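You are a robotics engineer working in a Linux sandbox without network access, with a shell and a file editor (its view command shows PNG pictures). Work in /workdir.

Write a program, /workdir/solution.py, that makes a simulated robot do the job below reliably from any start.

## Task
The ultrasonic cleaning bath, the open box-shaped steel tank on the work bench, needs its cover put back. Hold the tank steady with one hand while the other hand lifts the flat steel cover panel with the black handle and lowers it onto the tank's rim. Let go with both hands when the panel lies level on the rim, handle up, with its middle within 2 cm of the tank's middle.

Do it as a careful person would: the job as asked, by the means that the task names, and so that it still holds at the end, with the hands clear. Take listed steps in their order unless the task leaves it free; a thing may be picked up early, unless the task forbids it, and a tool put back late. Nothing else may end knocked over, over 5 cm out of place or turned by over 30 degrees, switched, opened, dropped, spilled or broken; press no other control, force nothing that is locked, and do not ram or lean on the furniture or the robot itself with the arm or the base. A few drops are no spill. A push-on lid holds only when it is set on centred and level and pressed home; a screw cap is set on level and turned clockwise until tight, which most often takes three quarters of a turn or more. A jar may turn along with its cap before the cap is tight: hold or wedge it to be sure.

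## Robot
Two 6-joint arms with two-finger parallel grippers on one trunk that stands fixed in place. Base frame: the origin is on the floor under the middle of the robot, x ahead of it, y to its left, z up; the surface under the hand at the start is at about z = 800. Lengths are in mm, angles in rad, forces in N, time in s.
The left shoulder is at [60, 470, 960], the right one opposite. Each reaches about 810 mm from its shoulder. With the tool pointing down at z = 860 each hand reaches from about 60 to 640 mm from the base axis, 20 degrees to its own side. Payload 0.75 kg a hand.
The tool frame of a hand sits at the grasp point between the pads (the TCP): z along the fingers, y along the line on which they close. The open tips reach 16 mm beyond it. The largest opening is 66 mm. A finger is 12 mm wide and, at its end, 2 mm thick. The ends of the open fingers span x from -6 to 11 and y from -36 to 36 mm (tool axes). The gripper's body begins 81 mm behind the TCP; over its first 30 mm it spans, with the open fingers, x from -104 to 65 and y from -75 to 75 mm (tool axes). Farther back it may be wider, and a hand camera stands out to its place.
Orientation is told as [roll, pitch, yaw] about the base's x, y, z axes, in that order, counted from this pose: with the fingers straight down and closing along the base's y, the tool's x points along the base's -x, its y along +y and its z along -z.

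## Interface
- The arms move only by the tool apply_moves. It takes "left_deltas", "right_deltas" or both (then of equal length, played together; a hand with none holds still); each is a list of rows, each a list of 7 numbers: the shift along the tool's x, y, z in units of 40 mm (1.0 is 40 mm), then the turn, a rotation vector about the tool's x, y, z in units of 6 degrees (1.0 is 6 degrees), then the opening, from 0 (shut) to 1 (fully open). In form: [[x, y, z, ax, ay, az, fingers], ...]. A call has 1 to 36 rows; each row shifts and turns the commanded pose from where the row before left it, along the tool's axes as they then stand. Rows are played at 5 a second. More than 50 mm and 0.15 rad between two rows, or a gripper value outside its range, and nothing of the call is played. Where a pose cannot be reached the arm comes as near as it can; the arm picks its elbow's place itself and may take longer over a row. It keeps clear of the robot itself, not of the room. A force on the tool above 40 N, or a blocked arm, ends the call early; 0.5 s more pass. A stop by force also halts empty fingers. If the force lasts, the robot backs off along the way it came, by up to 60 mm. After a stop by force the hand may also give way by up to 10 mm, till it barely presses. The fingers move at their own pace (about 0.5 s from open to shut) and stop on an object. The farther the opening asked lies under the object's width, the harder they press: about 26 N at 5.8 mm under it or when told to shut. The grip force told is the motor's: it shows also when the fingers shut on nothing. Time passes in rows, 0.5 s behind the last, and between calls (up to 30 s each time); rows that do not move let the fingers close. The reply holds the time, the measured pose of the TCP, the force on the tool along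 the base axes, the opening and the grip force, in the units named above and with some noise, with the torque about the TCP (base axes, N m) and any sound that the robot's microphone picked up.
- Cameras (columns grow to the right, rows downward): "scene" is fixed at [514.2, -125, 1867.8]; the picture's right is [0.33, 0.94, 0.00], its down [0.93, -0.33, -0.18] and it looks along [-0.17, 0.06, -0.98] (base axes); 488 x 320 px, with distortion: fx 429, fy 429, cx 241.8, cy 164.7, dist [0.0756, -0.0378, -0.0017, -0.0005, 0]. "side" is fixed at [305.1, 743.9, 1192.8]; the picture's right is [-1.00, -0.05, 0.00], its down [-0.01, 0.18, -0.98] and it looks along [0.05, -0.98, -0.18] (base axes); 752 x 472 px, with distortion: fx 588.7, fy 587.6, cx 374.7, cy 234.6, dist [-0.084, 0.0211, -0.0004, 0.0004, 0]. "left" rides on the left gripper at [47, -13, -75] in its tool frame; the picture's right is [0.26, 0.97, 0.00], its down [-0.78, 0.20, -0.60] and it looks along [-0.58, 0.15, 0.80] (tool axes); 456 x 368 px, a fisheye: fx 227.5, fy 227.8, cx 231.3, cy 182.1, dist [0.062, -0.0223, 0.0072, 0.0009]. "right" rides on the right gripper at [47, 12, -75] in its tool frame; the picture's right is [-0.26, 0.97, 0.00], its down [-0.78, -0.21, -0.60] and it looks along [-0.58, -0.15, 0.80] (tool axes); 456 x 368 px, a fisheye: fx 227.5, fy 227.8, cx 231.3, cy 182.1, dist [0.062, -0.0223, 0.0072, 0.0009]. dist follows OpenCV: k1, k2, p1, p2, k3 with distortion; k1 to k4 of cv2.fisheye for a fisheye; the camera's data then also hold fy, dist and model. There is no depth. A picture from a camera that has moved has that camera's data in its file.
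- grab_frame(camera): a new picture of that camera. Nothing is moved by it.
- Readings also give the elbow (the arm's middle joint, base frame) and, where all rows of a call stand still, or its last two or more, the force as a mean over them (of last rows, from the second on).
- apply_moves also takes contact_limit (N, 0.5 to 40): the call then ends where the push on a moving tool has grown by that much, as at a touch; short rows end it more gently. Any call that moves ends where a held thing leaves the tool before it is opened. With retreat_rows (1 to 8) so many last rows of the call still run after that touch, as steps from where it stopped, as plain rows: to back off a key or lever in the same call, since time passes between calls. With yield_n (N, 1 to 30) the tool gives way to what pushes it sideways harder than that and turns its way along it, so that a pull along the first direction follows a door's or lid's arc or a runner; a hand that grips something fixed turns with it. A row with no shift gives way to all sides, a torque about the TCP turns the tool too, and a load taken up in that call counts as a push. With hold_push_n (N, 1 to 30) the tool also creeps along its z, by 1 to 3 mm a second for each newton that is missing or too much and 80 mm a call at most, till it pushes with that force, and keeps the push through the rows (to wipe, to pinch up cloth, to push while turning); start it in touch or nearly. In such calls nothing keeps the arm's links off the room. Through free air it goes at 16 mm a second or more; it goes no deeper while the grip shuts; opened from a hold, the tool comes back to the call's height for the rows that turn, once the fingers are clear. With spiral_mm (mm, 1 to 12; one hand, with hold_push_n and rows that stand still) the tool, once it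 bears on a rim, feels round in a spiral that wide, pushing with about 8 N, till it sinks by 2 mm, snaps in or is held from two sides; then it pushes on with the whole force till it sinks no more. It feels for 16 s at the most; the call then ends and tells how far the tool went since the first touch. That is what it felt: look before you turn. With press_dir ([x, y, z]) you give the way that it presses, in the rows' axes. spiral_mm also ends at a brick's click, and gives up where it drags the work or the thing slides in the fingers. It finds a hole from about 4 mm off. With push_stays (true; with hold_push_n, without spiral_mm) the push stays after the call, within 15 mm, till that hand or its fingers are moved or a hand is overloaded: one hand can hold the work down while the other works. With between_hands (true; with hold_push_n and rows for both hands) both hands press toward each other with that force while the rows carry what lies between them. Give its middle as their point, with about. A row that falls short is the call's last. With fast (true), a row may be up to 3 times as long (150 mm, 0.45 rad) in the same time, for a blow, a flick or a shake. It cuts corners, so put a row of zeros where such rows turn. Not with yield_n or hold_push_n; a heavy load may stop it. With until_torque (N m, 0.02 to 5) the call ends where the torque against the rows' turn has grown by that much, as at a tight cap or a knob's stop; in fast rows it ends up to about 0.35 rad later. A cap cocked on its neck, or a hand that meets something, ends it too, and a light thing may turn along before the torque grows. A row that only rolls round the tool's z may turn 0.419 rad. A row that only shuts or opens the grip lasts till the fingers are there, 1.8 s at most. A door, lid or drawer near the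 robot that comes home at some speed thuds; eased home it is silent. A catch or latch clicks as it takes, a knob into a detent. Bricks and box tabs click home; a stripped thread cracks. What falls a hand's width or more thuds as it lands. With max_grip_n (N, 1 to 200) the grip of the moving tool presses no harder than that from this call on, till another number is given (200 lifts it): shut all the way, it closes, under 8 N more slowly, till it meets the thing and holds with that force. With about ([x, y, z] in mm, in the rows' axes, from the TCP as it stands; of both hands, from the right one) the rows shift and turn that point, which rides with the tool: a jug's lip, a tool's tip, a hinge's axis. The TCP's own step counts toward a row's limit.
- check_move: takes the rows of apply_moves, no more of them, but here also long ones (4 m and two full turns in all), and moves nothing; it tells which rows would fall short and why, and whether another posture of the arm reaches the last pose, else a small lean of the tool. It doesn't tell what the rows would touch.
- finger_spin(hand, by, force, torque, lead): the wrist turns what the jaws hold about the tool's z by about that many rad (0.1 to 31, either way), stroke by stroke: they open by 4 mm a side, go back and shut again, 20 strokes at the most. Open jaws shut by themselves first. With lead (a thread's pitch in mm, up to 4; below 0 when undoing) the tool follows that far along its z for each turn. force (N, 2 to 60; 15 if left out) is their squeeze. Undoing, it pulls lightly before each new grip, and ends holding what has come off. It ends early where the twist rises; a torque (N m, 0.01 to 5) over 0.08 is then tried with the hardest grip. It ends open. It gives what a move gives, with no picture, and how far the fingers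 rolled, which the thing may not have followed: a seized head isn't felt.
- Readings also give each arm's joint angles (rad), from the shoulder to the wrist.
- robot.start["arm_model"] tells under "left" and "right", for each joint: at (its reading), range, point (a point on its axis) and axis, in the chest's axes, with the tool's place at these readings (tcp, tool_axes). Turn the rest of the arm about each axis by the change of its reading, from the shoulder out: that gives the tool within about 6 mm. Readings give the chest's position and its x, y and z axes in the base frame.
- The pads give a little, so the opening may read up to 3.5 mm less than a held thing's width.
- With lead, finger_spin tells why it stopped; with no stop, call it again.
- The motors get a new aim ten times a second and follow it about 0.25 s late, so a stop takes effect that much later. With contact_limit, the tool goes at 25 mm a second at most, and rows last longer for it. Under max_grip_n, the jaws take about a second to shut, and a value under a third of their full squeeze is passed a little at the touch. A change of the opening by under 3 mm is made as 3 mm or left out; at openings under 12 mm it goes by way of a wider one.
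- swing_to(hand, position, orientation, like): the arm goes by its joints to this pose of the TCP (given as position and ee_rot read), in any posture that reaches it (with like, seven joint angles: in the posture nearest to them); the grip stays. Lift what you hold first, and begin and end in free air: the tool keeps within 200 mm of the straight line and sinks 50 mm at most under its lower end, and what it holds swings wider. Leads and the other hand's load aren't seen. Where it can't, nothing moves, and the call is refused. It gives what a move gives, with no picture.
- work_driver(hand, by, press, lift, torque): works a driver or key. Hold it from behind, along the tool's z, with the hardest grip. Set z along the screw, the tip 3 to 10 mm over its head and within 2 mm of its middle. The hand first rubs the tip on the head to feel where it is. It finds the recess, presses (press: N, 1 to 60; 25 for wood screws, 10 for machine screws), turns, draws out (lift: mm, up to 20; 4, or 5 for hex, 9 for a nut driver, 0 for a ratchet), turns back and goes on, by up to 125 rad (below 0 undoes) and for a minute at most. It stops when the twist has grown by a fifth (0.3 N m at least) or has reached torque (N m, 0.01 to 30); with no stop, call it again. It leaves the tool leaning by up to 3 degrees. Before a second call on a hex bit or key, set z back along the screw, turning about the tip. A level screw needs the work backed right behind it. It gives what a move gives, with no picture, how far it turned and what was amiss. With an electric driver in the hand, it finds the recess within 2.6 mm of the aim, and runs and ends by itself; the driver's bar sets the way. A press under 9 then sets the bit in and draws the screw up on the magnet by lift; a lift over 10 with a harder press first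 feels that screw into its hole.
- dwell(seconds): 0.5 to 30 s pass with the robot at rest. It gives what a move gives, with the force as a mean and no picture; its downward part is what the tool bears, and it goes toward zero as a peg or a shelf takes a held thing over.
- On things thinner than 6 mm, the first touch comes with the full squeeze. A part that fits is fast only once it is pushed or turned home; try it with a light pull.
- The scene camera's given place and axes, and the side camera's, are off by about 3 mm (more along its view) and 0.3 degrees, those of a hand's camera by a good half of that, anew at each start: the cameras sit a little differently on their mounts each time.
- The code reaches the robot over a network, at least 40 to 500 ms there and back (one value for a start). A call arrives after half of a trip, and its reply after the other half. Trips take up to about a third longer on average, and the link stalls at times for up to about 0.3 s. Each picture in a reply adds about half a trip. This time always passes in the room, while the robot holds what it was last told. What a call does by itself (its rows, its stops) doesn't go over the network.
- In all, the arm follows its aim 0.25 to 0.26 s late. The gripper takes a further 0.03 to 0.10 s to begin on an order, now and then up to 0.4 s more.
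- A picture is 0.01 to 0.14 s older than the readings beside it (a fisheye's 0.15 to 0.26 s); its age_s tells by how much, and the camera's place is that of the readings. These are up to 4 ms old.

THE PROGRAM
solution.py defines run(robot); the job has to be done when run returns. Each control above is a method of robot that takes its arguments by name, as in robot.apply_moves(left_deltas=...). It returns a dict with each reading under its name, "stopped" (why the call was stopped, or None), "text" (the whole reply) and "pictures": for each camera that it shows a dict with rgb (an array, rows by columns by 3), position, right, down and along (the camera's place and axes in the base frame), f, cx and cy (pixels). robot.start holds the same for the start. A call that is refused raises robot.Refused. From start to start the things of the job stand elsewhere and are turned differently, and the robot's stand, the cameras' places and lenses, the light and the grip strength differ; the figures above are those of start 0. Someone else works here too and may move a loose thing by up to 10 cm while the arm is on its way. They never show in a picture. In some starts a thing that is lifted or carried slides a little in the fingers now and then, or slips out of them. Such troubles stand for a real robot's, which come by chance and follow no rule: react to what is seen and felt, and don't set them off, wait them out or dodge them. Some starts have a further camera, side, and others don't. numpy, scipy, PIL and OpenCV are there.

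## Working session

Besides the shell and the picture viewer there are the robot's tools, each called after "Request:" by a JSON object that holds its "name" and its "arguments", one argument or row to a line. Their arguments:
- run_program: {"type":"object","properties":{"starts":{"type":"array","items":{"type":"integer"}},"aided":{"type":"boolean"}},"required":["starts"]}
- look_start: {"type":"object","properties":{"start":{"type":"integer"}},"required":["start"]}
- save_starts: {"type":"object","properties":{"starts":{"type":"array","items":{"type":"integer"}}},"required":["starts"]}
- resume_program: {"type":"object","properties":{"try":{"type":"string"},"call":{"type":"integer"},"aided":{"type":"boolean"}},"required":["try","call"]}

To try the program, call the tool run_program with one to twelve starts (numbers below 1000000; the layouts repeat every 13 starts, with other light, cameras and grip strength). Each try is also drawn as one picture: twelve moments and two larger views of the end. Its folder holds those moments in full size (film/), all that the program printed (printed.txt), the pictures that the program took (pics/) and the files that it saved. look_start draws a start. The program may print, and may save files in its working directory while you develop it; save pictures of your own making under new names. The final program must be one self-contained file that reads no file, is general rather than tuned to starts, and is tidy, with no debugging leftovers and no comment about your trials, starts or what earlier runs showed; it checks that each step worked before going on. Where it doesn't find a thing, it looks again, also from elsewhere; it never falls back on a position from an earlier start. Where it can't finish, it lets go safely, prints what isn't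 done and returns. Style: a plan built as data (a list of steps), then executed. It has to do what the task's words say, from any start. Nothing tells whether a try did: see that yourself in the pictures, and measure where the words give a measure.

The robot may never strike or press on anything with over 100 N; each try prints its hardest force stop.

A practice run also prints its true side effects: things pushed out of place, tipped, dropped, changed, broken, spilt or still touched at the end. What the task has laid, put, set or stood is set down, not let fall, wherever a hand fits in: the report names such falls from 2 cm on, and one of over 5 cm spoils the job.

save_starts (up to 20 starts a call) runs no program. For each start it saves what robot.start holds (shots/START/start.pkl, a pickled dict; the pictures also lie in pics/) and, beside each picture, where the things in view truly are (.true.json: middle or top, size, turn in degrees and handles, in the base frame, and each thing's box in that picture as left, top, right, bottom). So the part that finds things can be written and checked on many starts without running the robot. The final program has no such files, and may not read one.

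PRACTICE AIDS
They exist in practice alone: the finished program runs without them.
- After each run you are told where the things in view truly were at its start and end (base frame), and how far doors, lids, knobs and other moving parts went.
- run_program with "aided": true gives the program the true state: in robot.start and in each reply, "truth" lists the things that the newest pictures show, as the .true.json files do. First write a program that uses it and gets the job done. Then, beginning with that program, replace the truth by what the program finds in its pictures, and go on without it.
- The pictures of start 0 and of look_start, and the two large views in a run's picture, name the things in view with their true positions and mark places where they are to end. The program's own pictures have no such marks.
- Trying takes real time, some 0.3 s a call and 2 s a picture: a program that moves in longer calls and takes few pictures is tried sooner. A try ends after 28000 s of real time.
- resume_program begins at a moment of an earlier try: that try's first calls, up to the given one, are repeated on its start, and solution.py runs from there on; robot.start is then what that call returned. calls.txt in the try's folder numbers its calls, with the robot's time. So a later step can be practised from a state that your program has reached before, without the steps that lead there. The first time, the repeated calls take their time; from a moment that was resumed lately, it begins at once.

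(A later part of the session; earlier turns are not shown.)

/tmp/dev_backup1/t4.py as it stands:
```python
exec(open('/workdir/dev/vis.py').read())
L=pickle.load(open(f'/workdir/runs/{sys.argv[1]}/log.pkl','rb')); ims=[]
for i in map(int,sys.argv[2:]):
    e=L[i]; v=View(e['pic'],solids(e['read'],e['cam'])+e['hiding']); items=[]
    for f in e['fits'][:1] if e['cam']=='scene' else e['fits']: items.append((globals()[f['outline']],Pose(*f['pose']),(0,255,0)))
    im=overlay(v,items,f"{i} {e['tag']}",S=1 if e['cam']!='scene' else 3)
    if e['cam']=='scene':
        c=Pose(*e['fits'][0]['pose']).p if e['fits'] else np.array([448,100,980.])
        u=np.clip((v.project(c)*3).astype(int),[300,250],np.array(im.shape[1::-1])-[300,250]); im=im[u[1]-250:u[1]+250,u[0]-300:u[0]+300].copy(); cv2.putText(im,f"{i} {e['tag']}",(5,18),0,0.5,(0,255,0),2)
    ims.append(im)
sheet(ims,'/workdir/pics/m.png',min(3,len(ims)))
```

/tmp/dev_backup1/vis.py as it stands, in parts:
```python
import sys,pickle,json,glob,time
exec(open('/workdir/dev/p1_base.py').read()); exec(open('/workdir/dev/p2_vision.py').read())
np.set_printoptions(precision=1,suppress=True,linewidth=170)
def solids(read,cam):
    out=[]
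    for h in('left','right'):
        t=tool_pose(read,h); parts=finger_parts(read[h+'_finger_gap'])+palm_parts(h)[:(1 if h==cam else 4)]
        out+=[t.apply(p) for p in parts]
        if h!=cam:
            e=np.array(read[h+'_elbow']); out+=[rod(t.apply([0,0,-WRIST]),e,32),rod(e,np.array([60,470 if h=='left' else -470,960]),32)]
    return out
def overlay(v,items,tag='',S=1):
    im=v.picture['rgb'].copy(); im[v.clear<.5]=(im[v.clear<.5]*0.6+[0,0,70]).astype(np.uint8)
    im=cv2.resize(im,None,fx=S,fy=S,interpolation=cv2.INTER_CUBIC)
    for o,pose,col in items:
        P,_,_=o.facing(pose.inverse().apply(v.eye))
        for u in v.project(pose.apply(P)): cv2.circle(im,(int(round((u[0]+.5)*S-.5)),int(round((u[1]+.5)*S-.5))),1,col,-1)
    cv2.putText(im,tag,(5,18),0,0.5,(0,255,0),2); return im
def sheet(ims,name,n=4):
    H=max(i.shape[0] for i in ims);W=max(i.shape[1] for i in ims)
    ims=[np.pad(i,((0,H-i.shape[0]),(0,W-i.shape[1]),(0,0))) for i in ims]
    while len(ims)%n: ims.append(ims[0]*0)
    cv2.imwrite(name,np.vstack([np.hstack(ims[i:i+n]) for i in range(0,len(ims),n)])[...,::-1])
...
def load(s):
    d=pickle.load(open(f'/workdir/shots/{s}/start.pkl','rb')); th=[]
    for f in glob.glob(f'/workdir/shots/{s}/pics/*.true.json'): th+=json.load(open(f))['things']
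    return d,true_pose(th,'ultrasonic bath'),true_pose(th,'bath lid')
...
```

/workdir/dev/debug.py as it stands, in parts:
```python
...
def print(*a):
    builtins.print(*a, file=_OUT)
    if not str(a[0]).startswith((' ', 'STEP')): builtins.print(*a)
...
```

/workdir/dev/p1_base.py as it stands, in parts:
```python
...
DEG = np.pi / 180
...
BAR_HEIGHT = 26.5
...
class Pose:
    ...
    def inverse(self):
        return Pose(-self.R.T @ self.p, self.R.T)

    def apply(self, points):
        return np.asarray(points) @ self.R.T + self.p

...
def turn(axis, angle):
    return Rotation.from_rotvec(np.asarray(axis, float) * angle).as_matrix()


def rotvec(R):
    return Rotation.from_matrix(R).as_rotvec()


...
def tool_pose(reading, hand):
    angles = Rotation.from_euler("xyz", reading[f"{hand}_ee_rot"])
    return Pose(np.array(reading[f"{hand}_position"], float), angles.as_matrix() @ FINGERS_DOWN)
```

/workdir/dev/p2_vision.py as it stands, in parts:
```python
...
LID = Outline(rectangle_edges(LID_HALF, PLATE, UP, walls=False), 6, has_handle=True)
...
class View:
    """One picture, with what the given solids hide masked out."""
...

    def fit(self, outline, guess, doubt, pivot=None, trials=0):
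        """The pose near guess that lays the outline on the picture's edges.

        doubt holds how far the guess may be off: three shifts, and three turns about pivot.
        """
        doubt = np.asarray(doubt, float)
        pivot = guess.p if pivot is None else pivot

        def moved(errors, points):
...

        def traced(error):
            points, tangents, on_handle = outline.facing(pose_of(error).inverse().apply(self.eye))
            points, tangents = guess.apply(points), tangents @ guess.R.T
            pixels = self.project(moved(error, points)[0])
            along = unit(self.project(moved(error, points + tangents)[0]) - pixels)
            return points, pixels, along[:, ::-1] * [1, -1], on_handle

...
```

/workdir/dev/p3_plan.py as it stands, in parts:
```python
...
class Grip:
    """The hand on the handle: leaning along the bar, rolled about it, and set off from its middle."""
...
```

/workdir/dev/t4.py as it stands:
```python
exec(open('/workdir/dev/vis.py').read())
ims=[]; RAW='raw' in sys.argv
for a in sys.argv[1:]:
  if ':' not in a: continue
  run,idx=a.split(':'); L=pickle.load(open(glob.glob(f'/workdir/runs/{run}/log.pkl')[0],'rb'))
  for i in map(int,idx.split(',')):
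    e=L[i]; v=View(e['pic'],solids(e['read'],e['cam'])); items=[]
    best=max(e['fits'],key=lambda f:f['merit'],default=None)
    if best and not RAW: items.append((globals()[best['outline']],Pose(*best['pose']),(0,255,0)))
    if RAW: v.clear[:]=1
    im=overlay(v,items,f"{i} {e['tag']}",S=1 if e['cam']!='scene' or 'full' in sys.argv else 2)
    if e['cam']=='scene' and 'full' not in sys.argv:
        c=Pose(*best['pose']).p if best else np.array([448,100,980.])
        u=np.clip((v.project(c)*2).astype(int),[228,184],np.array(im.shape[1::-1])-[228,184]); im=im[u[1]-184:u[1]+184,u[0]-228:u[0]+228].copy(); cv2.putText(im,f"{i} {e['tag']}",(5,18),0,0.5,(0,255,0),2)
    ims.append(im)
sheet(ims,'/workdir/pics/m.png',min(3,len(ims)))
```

```bash
cd /workdir && awk '/STEP grip_handle/{f=1} f' runs/009_start9/trace.txt | cut -c1-150 | grep -v "STEP" | head -48; echo; awk '/STEP lift_cover/{f=1} f' runs/009_start11/trace.txt | cut -c1-150 | head -9;  grep -E "TRUE" runs/009_start11/trace.txt | cut -c1-70 | uniq -f3 | head -30
```

```text
  grip_handl r t46 n5 p[ 450.9 -108.2  826.7] lag[1.6 0.8 4. ] [ 0.4 -0.4 -0.1] F[-1.7  1.   4.9] |5| sp452 g7.2/33.3 L41.0/5.5 
  lift_cover r t47 n2 p[ 450.9 -108.2  826.7] lag[2.5 1.6 9. ] [ 0.8 -0.8 -0.1] F[1.3 3.1 1.6] |4| sp452 g7.2/33.3 L41.0/5.3 
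  lift_cover r t48 n2 p[ 451.  -108.3  826.7] lag[ 3.2  2.5 14. ] [ 1.1 -1.2 -0.1] F[-0.9  1.5 -1.5] |2| sp452 g7.2/32.5 L41.0/5.4 
  lift_cover r t49 n2 p[ 451.  -108.4  826.7] lag[ 4.   3.4 19.1] [ 1.5 -1.6 -0.1] F[ 4.6  9.8 -6.5] |13| sp452 g7.2/32.6 L41.0/5.2 
  lift_cover r t50 n2 p[ 451.7 -108.8  827. ] lag[ 4.1  4.5 23.8] [ 2.  -1.9 -0.1] F[ 3.5  7.  -8.8] |12| sp452 g7.2/33.2 L41.0/5.1 
  lift_cover r t52 n2 p[ 452.  -108.8  828.6] lag[ 4.5  5.2 27.3] [ 2.2 -2.2 -0.2] F[  6.9  10.9 -12.5] |18| sp452 g7.2/33.0 L41.0/5.8 
  lift_cover r t53 n2 p[ 452.7 -108.1  832.4] lag[ 4.5  5.1 28.6] [ 2.3 -2.3 -0.2] F[  7.8  11.2 -11.6] |18| sp452 g7.2/33.1 L41.0/4.9 
  lift_cover r t54 n4 p[ 452.9 -107.7  849.7] lag[ 2.5  4.6 27.6] [ 2.  -1.9 -0.3] F[  8.   13.7 -12.8] |20| sp451 g7.2/33.2 L41.0/5.6 
    look 11 right TRUE lid [475.0, -95.0, 839.0] y6 t1 z822  tank [448.0, 150.0, 890.0] y90 t0 z800
    fit 11 right LID p[ 470.3 -107.8  819.3] y4.7 up[1.6 0.1] d[-0.1  1.   1.2] m0.96 n45 h1.00 M70
  lift_cover r t56 n4 p[ 450.2 -116.4  880.8] lag[ 3.2  1.7 27.2] [ 1.9 -1.7 -0.4] F[  8.   14.3 -11.4] |20| sp444 g7.2/33.0 L41.0/6.0 
  lift_cover r t60 n13 p[ 454.9 -115.1 1061. ] lag[-1.7 -2.8 31.1] [ 3.  -2.3 -0.3] F[ 1.9  1.  -9.8] |10| sp490 g7.2/33.0 L40.7/5.3 
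    look 12 right TRUE lid [477.0, -109.0, 1049.0] y2 t2 z1027  tank [448.0, 150.0, 890.0] y90 t0 z800
    fit 12 right LID p[ 468.5 -115.9 1026.8] y4.4 up[3.8 1.2] d[-4.3 -0.1 -4.1] m0.81 n52 h0.83 M62
  carry_cove r t67 n31 p[ 423.   106.3 1065.2] lag[ 1.4  1.3 16. ] [ 1.7 -0.9 -0.2] F[-16.6 -16.9  -6.1] |24| sp552 g7.2/33.0 L40.7/4.2 
    look 13 right TRUE lid [423.0, 135.0, 1035.0] y85 t9 z997  tank [448.0, 150.0, 890.0] y90 t0 z800
    fit 13 right LID p[ 431.   112.6 1022.9] y87.8 up[1.4 6.4] d[ 7.2 -8.5 -8.6] m0.44 n84 h0.16 M32
    look 14 right TRUE lid [423.0, 135.0, 1035.0] y85 t9 z997  tank [448.0, 150.0, 890.0] y90 t0 z800
    fit 14 right LID p[ 428.7  115.7 1020. ] y84.6 up[2.9 4.4] d[  4.9  -5.4 -11.5] m0.45 n84 h0.36 M42
The cover is still in the fingers, but their camera does not show how it sits.
  carry_cove r t70 n5 p[ 441.5  130.9 1040.4] lag[ 0.1  3.5 16.8] [ 1.7 -0.8 -0.4] F[-17.  -23.3  -2.1] |29| sp568 g7.2/32.8 L40.7/5.5 
    look 15 right TRUE lid [441.0, 160.0, 1011.0] y86 t7 z980  tank [448.0, 150.0, 890.0] y90 t0 z800
    fit 15 right LID p[443.6 141.4 998.8] y90.1 up[0.1 3.7] d[ 0.8 -5.3 -8.4] m0.43 n67 h0.33 M34
    look 16 right TRUE lid [441.0, 160.0, 1011.0] y86 t7 z980  tank [448.0, 150.0, 890.0] y90 t0 z800
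    fit 16 right LID p[ 443.8  140.8 1000.1] y90.1 up[0.4 4.4] d[ 1.  -5.9 -7.1] m0.62 n64 h0.40 M43
The cover is still in the fingers, but their camera does not show how it sits.
  AT carry_cover [ 442.8  146.8 1007.2] 90.3 [-0.1 -0.1] seat [441.5 149.  980. ] 90.0
  lower_cove r t73 n6 p[ 442.6  129.5 1024.9] lag[-1.1  1.4 10.5] [ 0.6 -0.4  0. ] F[3.2 2.4 5.6] |7| sp565 g7.2/33.6 L40.0/6.9 
  lower_cove r t74 n2 p[ 442.9  130.1 1023.5] lag[-1.4  0.8  6.9] [ 0.2 -0.2  0.2] F[9.1 8.3 7.7] |15| sp564 g7.2/33.1 L40.0/6.9 
  lower_cove r t76 n2 p[ 443.1  130.4 1023.3] lag[-1.6  0.5  2.1] [-0.4  0.   0.3] F[11.8 11.4  9.2] |19| sp563 g7.2/33.0 L39.6/6.5 
  lower_cove r t77 n2 p[ 443.3  130.4 1023.2] lag[-1.8  0.5 -2.8] [-0.7  0.2  0.2] F[ 8.3  9.2 10.6] |16| sp562 g7.2/33.0 L39.6/6.8 
  lower_cove r t78 n2 p[ 443.2  130.4 1023.2] lag[-1.7  0.5 -7.8] [-0.8  0.3  0. ] F[ 6.3  6.5 10.6] |14| sp562 g7.2/33.0 L39.6/6.6 
  lower_cove r t79 n2 p[ 443.7  130.6 1023. ] lag[ -2.2   0.3 -12.6] [-1.3  0.6 -0.1] F[ 9.6  9.  14.3] |19| sp561 g7.2/33.3 L39.6/5.8 
  lower_cove r t81 n4 p[ 443.8  130.5 1023. ] lag[-0.1  0.1  0. ] [-0.   0.1  0.1] F[-0.3 -0.1  7.4] |7| sp561 g7.2/32.7 L39.2/6.2 
  AT lower_cover [445.5 147.1 990.2] 90.3 [-0.7 -1.4] seat [441.5 149.  980. ] 90.0
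  withdraw_r r t83 n4 p[ 443.7  130.3 1022.6] lag[0.  0.3 0.4] [0.1 0.1 0. ] F[-8.4 -9.6 -3. ] |13| sp561 g36.0/0.1 L39.2/5.6 
  withdraw_r r t84 n2 p[ 442.2  130.  1019.6] lag[1.3 0.2 8.4] [ 0.6 -0.3 -0.2] F[-1.   0.6  3.7] |4| sp560 g36.0/0.0 L39.2/5.3 
  withdraw_r r t85 n2 p[ 442.   129.9 1019. ] lag[ 1.2 -0.1 14. ] [ 1.  -0.6 -0.4] F[-8.5 -9.2 -0.4] |13| sp560 g36.0/0.2 L39.2/6.2 
  withdraw_r r t86 n2 p[ 441.7  129.1 1017.4] lag[ 1.2  0.2 20.6] [ 1.8 -1.1 -0.4] F[-7.6 -7.7 -2.6] |11| sp560 g36.0/0.1 L39.2/5.3 
  withdraw_r r t88 n2 p[ 442.2  129.6 1018.5] lag[ 0.4 -0.7 24.5] [ 1.8 -1.2 -0.3] F[5.2 7.  0.8] |9| sp560 g36.0/0.1 L39.2/5.5 
  withdraw_r r t89 n2 p[ 441.6  129.7 1019.1] lag[ 0.7 -1.3 28.9] [ 2.  -1.3 -0.6] F[10.4 12.  -0.3] |16| sp560 g36.0/0.1 L39.2/6.2 
  withdraw_r r t90 n2 p[ 441.8  129.  1018.1] lag[ 0.1 -1.2 34.8] [ 2.7 -1.7 -0.4] F[-3.4 -3.  -6.5] |8| sp560 g36.0/0.1 L39.2/5.9 
  withdraw_r r t91 n2 p[ 442.3  129.6 1019.9] lag[-0.7 -2.3 38. ] [ 2.6 -1.9 -0.4] F[16.5 19.9 -1.8] |26| sp560 g36.0/0.1 L39.2/5.3 
  withdraw_r r t92 n2 p[ 441.6  129.3 1023.6] lag[-0.4 -2.6 39.3] [ 2.7 -1.9 -0.5] F[ 7.6  9.1 -4.7] |13| sp560 g36.0/0.1 L39.2/5.1 
  withdraw_r r t94 n2 p[ 442.1  128.5 1025.8] lag[-1.3 -2.4 42.1] [ 3.2 -2.  -0.2] F[ 3.9  5.8 -5.8] |9| sp560 g36.0/0.0 L39.2/5.7 
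  withdraw_r r t95 n3 p[ 440.3  128.5 1031.2] lag[-2.1 -1.4 44.5] [ 3.4 -2.3 -0.2] F[ 1.6  0.  -7.8] |8| sp560 g36.0/0.1 L39.2/5.8 
  withdraw_r r t97 n4 p[ 436.7  130.1 1043.8] lag[-2.7 -2.5 41.6] [ 3.  -2.  -0.1] F[ 3.9  2.2 -5.5] |7| sp562 g46.1/0.1 L39.2/5.7 
  withdraw_r r t98 n3 p[ 433.4  128.9 1055.7] lag[-5.1 -3.3 37.6] [ 2.3 -1.7  0.1] F[ 8.5 10.9 -3.7] |14| sp561 g54.0/0.0 L39.2/5.9 

STEP lift_cover
  lift_cover r t42 n2 p[ 479.  -118.6  823.1] lag[2.1 0.6 8.1] [ 0.6 -0.7  0.1] F[-0.2 -1.   2.5] |3| sp467 g7.3/23.9 L43.5/6.6 
  lift_cover r t44 n2 p[ 479.  -118.6  823.2] lag[ 3.   1.3 13.1] [ 0.9 -1.1  0.1] F[ 2.9  3.4 -0.7] |5| sp467 g7.3/24.4 L43.5/6.7 
  lift_cover r t44 n2 p[ 478.9 -118.7  823.2] lag[ 3.9  2.1 18.1] [ 1.3 -1.5  0.1] F[ 5.   5.2 -5. ] |9| sp467 g7.3/23.7 L43.5/7.4 
  lift_cover r t46 n2 p[ 478.9 -118.9  823.3] lag[ 4.7  3.  23. ] [ 1.6 -1.9  0.1] F[ 6.5  9.6 -8.4] |14| sp467 g7.3/23.7 L43.5/6.5 
  lift_cover r t47 n2 p[ 478.9 -119.   823.4] lag[ 5.5  3.8 28. ] [ 2.  -2.2  0. ] F[  4.7   7.8 -10.2] |14| sp467 g7.3/23.9 L43.5/7.1 
  lift_cover r t48 n2 p[ 479.5 -118.8  825.5] lag[ 5.7  4.2 30.9] [ 2.3 -2.4 -0.1] F[  9.5  14.2 -13. ] |21| sp467 g7.3/23.7 L43.5/7.3 
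  lift_cover r t49 n2 p[ 480.4 -118.2  830.1] lag[ 5.5  4.2 31.4] [ 2.4 -2.4 -0.1] F[  9.1  11.3 -11.4] |18| sp467 g7.3/24.2 L43.5/6.5 
  lift_cover r t51 n4 p[ 480.2 -118.2  848.5] lag[ 4.2  3.9 28. ] [ 2.2 -1.7 -0.1] F[ 2.9  0.9 -1.1] |3| sp467 g0.0/18.8 L43.4/7.0 stopped in row 4 (r
    look 0 scene TRUE lid [493.0, -123.0, 816.0] y-165 t0 z800  tank [
    look 2 left TRUE lid [493.0, -123.0, 816.0] y-165 t0 z800  tank [4
    look 4 scene TRUE lid [493.0, -123.0, 816.0] y-165 t0 z800  tank [
    look 10 right TRUE lid [493.0, -123.0, 816.0] y-165 t0 z800  tank 
    look 11 scene TRUE lid [497.0, -131.0, 816.0] y-164 t0 z800  tank 
    look 17 right TRUE lid [497.0, -135.0, 830.0] y-163 t2 z810  tank 
    look 18 right TRUE lid [496.0, -132.0, 1059.0] y-163 t2 z1038  tan
    look 19 right TRUE lid [439.0, 96.0, 1037.0] y-86 t4 z1009  tank [
    look 20 right TRUE lid [456.0, 121.0, 1014.0] y-86 t3 z990  tank [
    look 21 scene TRUE lid [457.0, 123.0, 996.0] y-84 t0 z980  tank [4
    look 28 right TRUE lid [459.0, 121.0, 1015.0] y-84 t0 z999  tank [
    look 29 right TRUE lid [458.0, 93.0, 1048.0] y-83 t0 z1031  tank [
    look 30 right TRUE lid [438.0, 123.0, 1037.0] y-90 t5 z1010  tank 
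    look 31 right TRUE lid [453.0, 153.0, 1023.0] y-90 t1 z1006  tank 
    look 32 scene TRUE lid [453.0, 154.0, 996.0] y-90 t0 z980  tank [4
    look 33 scene TRUE lid [452.0, 154.0, 996.0] y-90 t0 z980  tank [4
```

```bash
cd /workdir && python dev/t4.py 009_start9:11,12,13,14,15,16
```

```text
(no output)
```

View /workdir/pics/m.png

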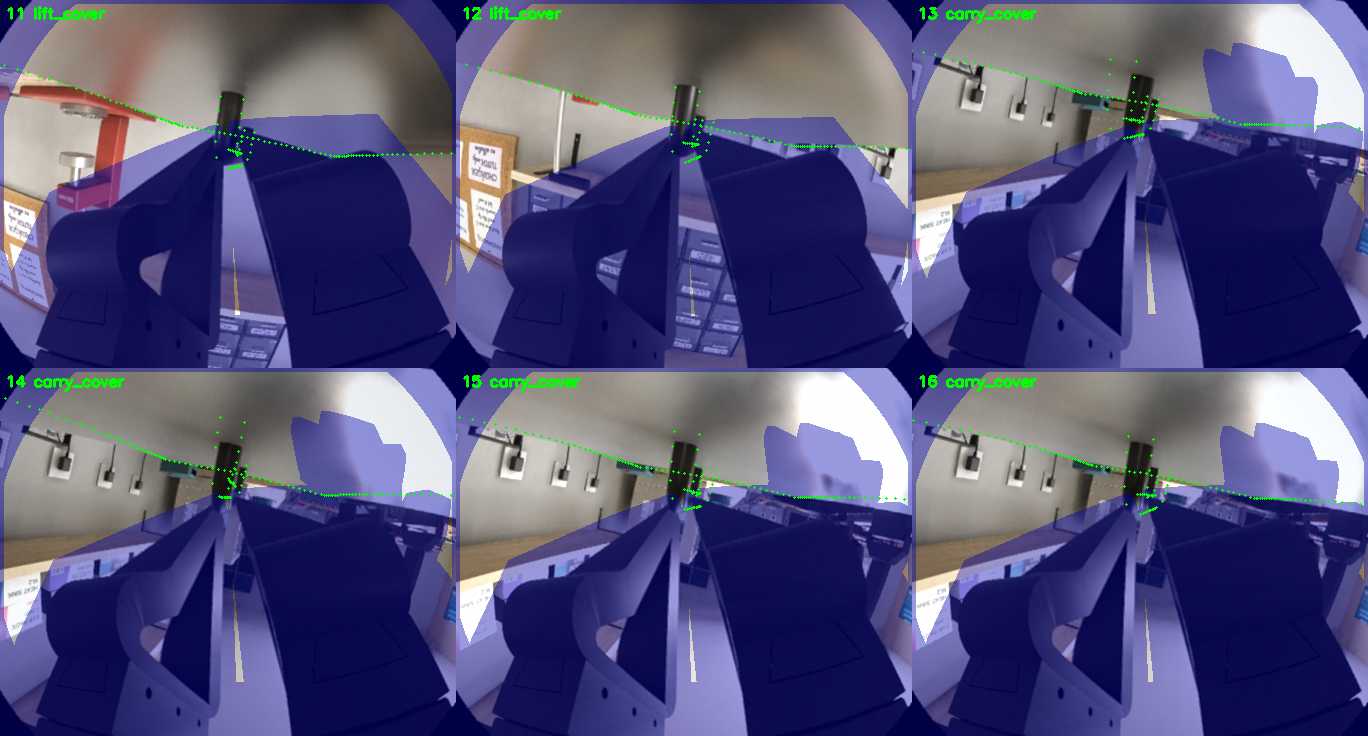

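```bash
cd /workdir && python - <<'EOF'
p='dev/p2_vision.py'; s=open(p).read()
a=s.index('    def fit(self'); b=s.index('        def traced(error):')
s=s[:a]+'''    def fit(self, outline, guess, doubt, frame=None, trials=0):
        """The pose near guess that lays the outline on the picture's edges.

        doubt holds how far the guess may be off: three shifts along the frame's axes and three turns about them.
        """
        doubt = np.asarray(doubt, float)
        frame = frame or guess

        def moved(errors, points):
            errors = np.atleast_2d(errors) * doubt
            turns = Rotation.from_rotvec(errors[:, 3:] @ frame.R.T).as_matrix()
            return (points - frame.p) @ turns.transpose(0, 2, 1) + frame.apply(errors[:, :3])[:, None]

        def pose_of(error):
            return Pose(moved(error, guess.p[None])[0, 0], turn(frame.R @ (error * doubt)[3:], 1) @ guess.R)

'''+s[b:]
open(p,'w').write(s)
EOF
cat > dev/t6.py <<'EOF'
exec(open('/workdir/dev/vis.py').read())
import re
ims=[]
DOUBT=eval(sys.argv[1])
for run in sys.argv[2:]:
  L=pickle.load(open(f'/workdir/runs/{run}/log.pkl','rb'))
  grips=re.findall(r'lean (\S+) roll (\S+) off (\S+)',open(f'/workdir/runs/{run}/trace.txt').read()); gi=-1; prev=None
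  for i,e in enumerate(L):
    if e['tag']=='reach_handle' and L[i-1]['tag']!='reach_handle': gi+=1; prev=None
    if e['tag'] not in('lift_cover','carry_cover') or e['cam']!='right': continue
    g=Grip(float(grips[gi][0])*DEG,float(grips[gi][1])*DEG,float(grips[gi][2]))
    v=View(e['pic'],solids(e['read'],e['cam'])); t=tool_pose(e['read'],'right'); f=e['fits'][0]
    if prev is None: prev=first=t.inverse()@Pose(*f['guess'])
    guess=t@prev
    fr=Pose(guess.apply([g.offset,0,BAR_HEIGHT]),guess.R@turn([1,0,0],g.roll))
    s=v.fit(LID,guess,DOUBT,fr,4000); prev=t.inverse()@s.pose
    c=Pose(np.array([g.offset,0,BAR_HEIGHT]),turn([1,0,0],g.roll)); D=(first@c).inverse()@(prev@c)
    print(run,i,e['tag'],'slide',D.p,rotvec(D.R)/DEG,f'm{s.match:.2f} n{s.shown} h{s.handle:.2f} | old m{f["match"]:.2f}')
    ims.append(overlay(v,[(LID,s.pose,(0,255,0))],f"{run} {i}")[:200])
sheet(ims[:12],'/workdir/pics/m.png',3)
EOF
python dev/t6.py "(4,1,4,.04,.07,.012)" 009_start9 009_start11 009_start1 009_start2 009_start5 009_start6
```

```text
009_start9 11 lift_cover slide [0.4 0.1 1.4] [0.1 0.3 0. ] m0.98 n45 h1.00 | old m0.96
009_start9 12 lift_cover slide [ 0.   0.1 -1.6] [ 0.6  4.4 -0. ] m0.92 n52 h1.00 | old m0.81
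009_start9 13 carry_cover slide [-1.5  0.1 -6.7] [2.2 9.9 0.1] m0.73 n67 h0.41 | old m0.44
009_start9 14 carry_cover slide [-1.4  0.1 -6.6] [2.2 9.8 0.2] m0.75 n67 h0.41 | old m0.45
009_start9 15 carry_cover slide [-0.8  0.2 -7.1] [1.5 9.6 0.2] m0.69 n67 h0.35 | old m0.43
009_start9 16 carry_cover slide [-0.4  0.2 -7.3] [1.4 9.6 0.3] m0.72 n67 h0.35 | old m0.62
009_start11 17 lift_cover slide [-3.9 -0.1 -7. ] [2.3 1.5 0.2] m0.96 n47 h1.00 | old m0.96
009_start11 18 lift_cover slide [-3.2 -0.3 -8. ] [2.2 1.4 0.2] m0.96 n49 h1.00 | old m0.98
009_start11 19 carry_cover slide [ -2.3   0.2 -10.4] [3.2 1.2 0.2] m0.86 n49 h0.87 | old m0.85
009_start11 20 carry_cover slide [ -1.9   0.1 -10.3] [3.1 1.1 0.2] m0.85 n48 h0.87 | old m0.86
009_start11 28 lift_cover slide [-1.9 -0.3  0.2] [-0.  -0.   0.1] m0.93 n41 h1.00 | old m0.95
009_start11 29 lift_cover slide [-2.5 -0.3  0.4] [-0.1  0.   0.1] m0.97 n40 h1.00 | old m0.95
009_start11 30 carry_cover slide [-3.2 -0.3  0.4] [-0.2  0.2  0.2] m0.97 n39 h1.00 | old m1.00
009_start11 31 carry_cover slide [-3.5 -0.3  0.9] [0.1 0.1 0.2] m0.89 n38 h1.00 | old m0.89
009_start1 11 lift_cover slide [-4.2 -0.9 -0.3] [0.1 0.  0.3] m0.95 n42 h0.88 | old m0.98
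009_start1 12 lift_cover slide [-5.5 -1.3  1.2] [ 1.  -0.   0.5] m0.93 n41 h0.88 | old m0.98
009_start1 13 carry_cover slide [-4.9 -1.4  0.3] [ 0.6 -0.2  0.5] m0.95 n39 h1.00 | old m0.93
009_start1 14 carry_cover slide [-3.9 -1.4 -0.1] [ 0.6 -0.2  0.5] m0.90 n39 h1.00 | old m0.90
009_start2 11 lift_cover slide [1.3 0.6 0.7] [ 0.5  0.2 -0.2] m0.89 n37 h1.00 | old m0.89
009_start2 12 lift_cover slide [0.8 0.6 0.9] [ 0.4  0.1 -0.1] m0.94 n36 h0.82 | old m0.95
009_start2 13 carry_cover slide [0.4 0.  0.4] [ 0.2  0.  -0. ] m0.89 n35 h1.00 | old m0.89
009_start2 14 carry_cover slide [ 0.8 -0.   0.4] [ 0.2 -0.1 -0.1] m0.91 n33 h1.00 | old m0.91
009_start5 11 lift_cover slide [-2.4 -0.5 -0.1] [-0.3 -0.1  0.1] m0.74 n39 h0.29 | old m0.92
009_start5 12 lift_cover slide [-2.7 -0.7  0.8] [ 0.5 -0.1  0.1] m0.77 n35 h0.64 | old m0.73
009_start5 13 carry_cover slide [-2.4 -1.5 -0.4] [ 0.1 -0.2  0.2] m0.95 n37 h1.00 | old m0.97
009_start5 14 carry_cover slide [-1.9 -1.8 -0.4] [0.2 0.3 0.3] m0.94 n34 h1.00 | old m0.94
009_start6 11 lift_cover slide [-0.5 -0.   0.2] [-0.4  0.3  0.1] m1.00 n36 h1.00 | old m1.00
009_start6 12 lift_cover slide [-0.4  0.1  1. ] [-0.4  0.1 -0.1] m0.94 n36 h1.00 | old m0.97
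009_start6 13 carry_cover slide [-0.8  0.1  0.8] [-0.4 -0.3 -0. ] m1.00 n36 h1.00 | old m0.97
009_start6 14 carry_cover slide [-1.2 -0.2  0.3] [-0.5 -0.1  0.1] m0.89 n37 h1.00 | old m0.95
009_start6 22 lift_cover slide [-1.  -0.3  0.3] [ 0.2 -0.   0.1] m0.95 n42 h1.00 | old m0.98
009_start6 23 lift_cover slide [-0.1 -0.1  0.2] [ 0.3 -0.   0. ] m0.90 n40 h1.00 | old m0.88
009_start6 24 carry_cover slide [ 0.  -0.1  0.1] [0.4 0.1 0. ] m0.95 n41 h1.00 | old m0.95
009_start6 25 carry_cover slide [-0.4 -0.1 -2.5] [0.6 0.1 0. ] m0.95 n44 h1.00 | old m0.95
```

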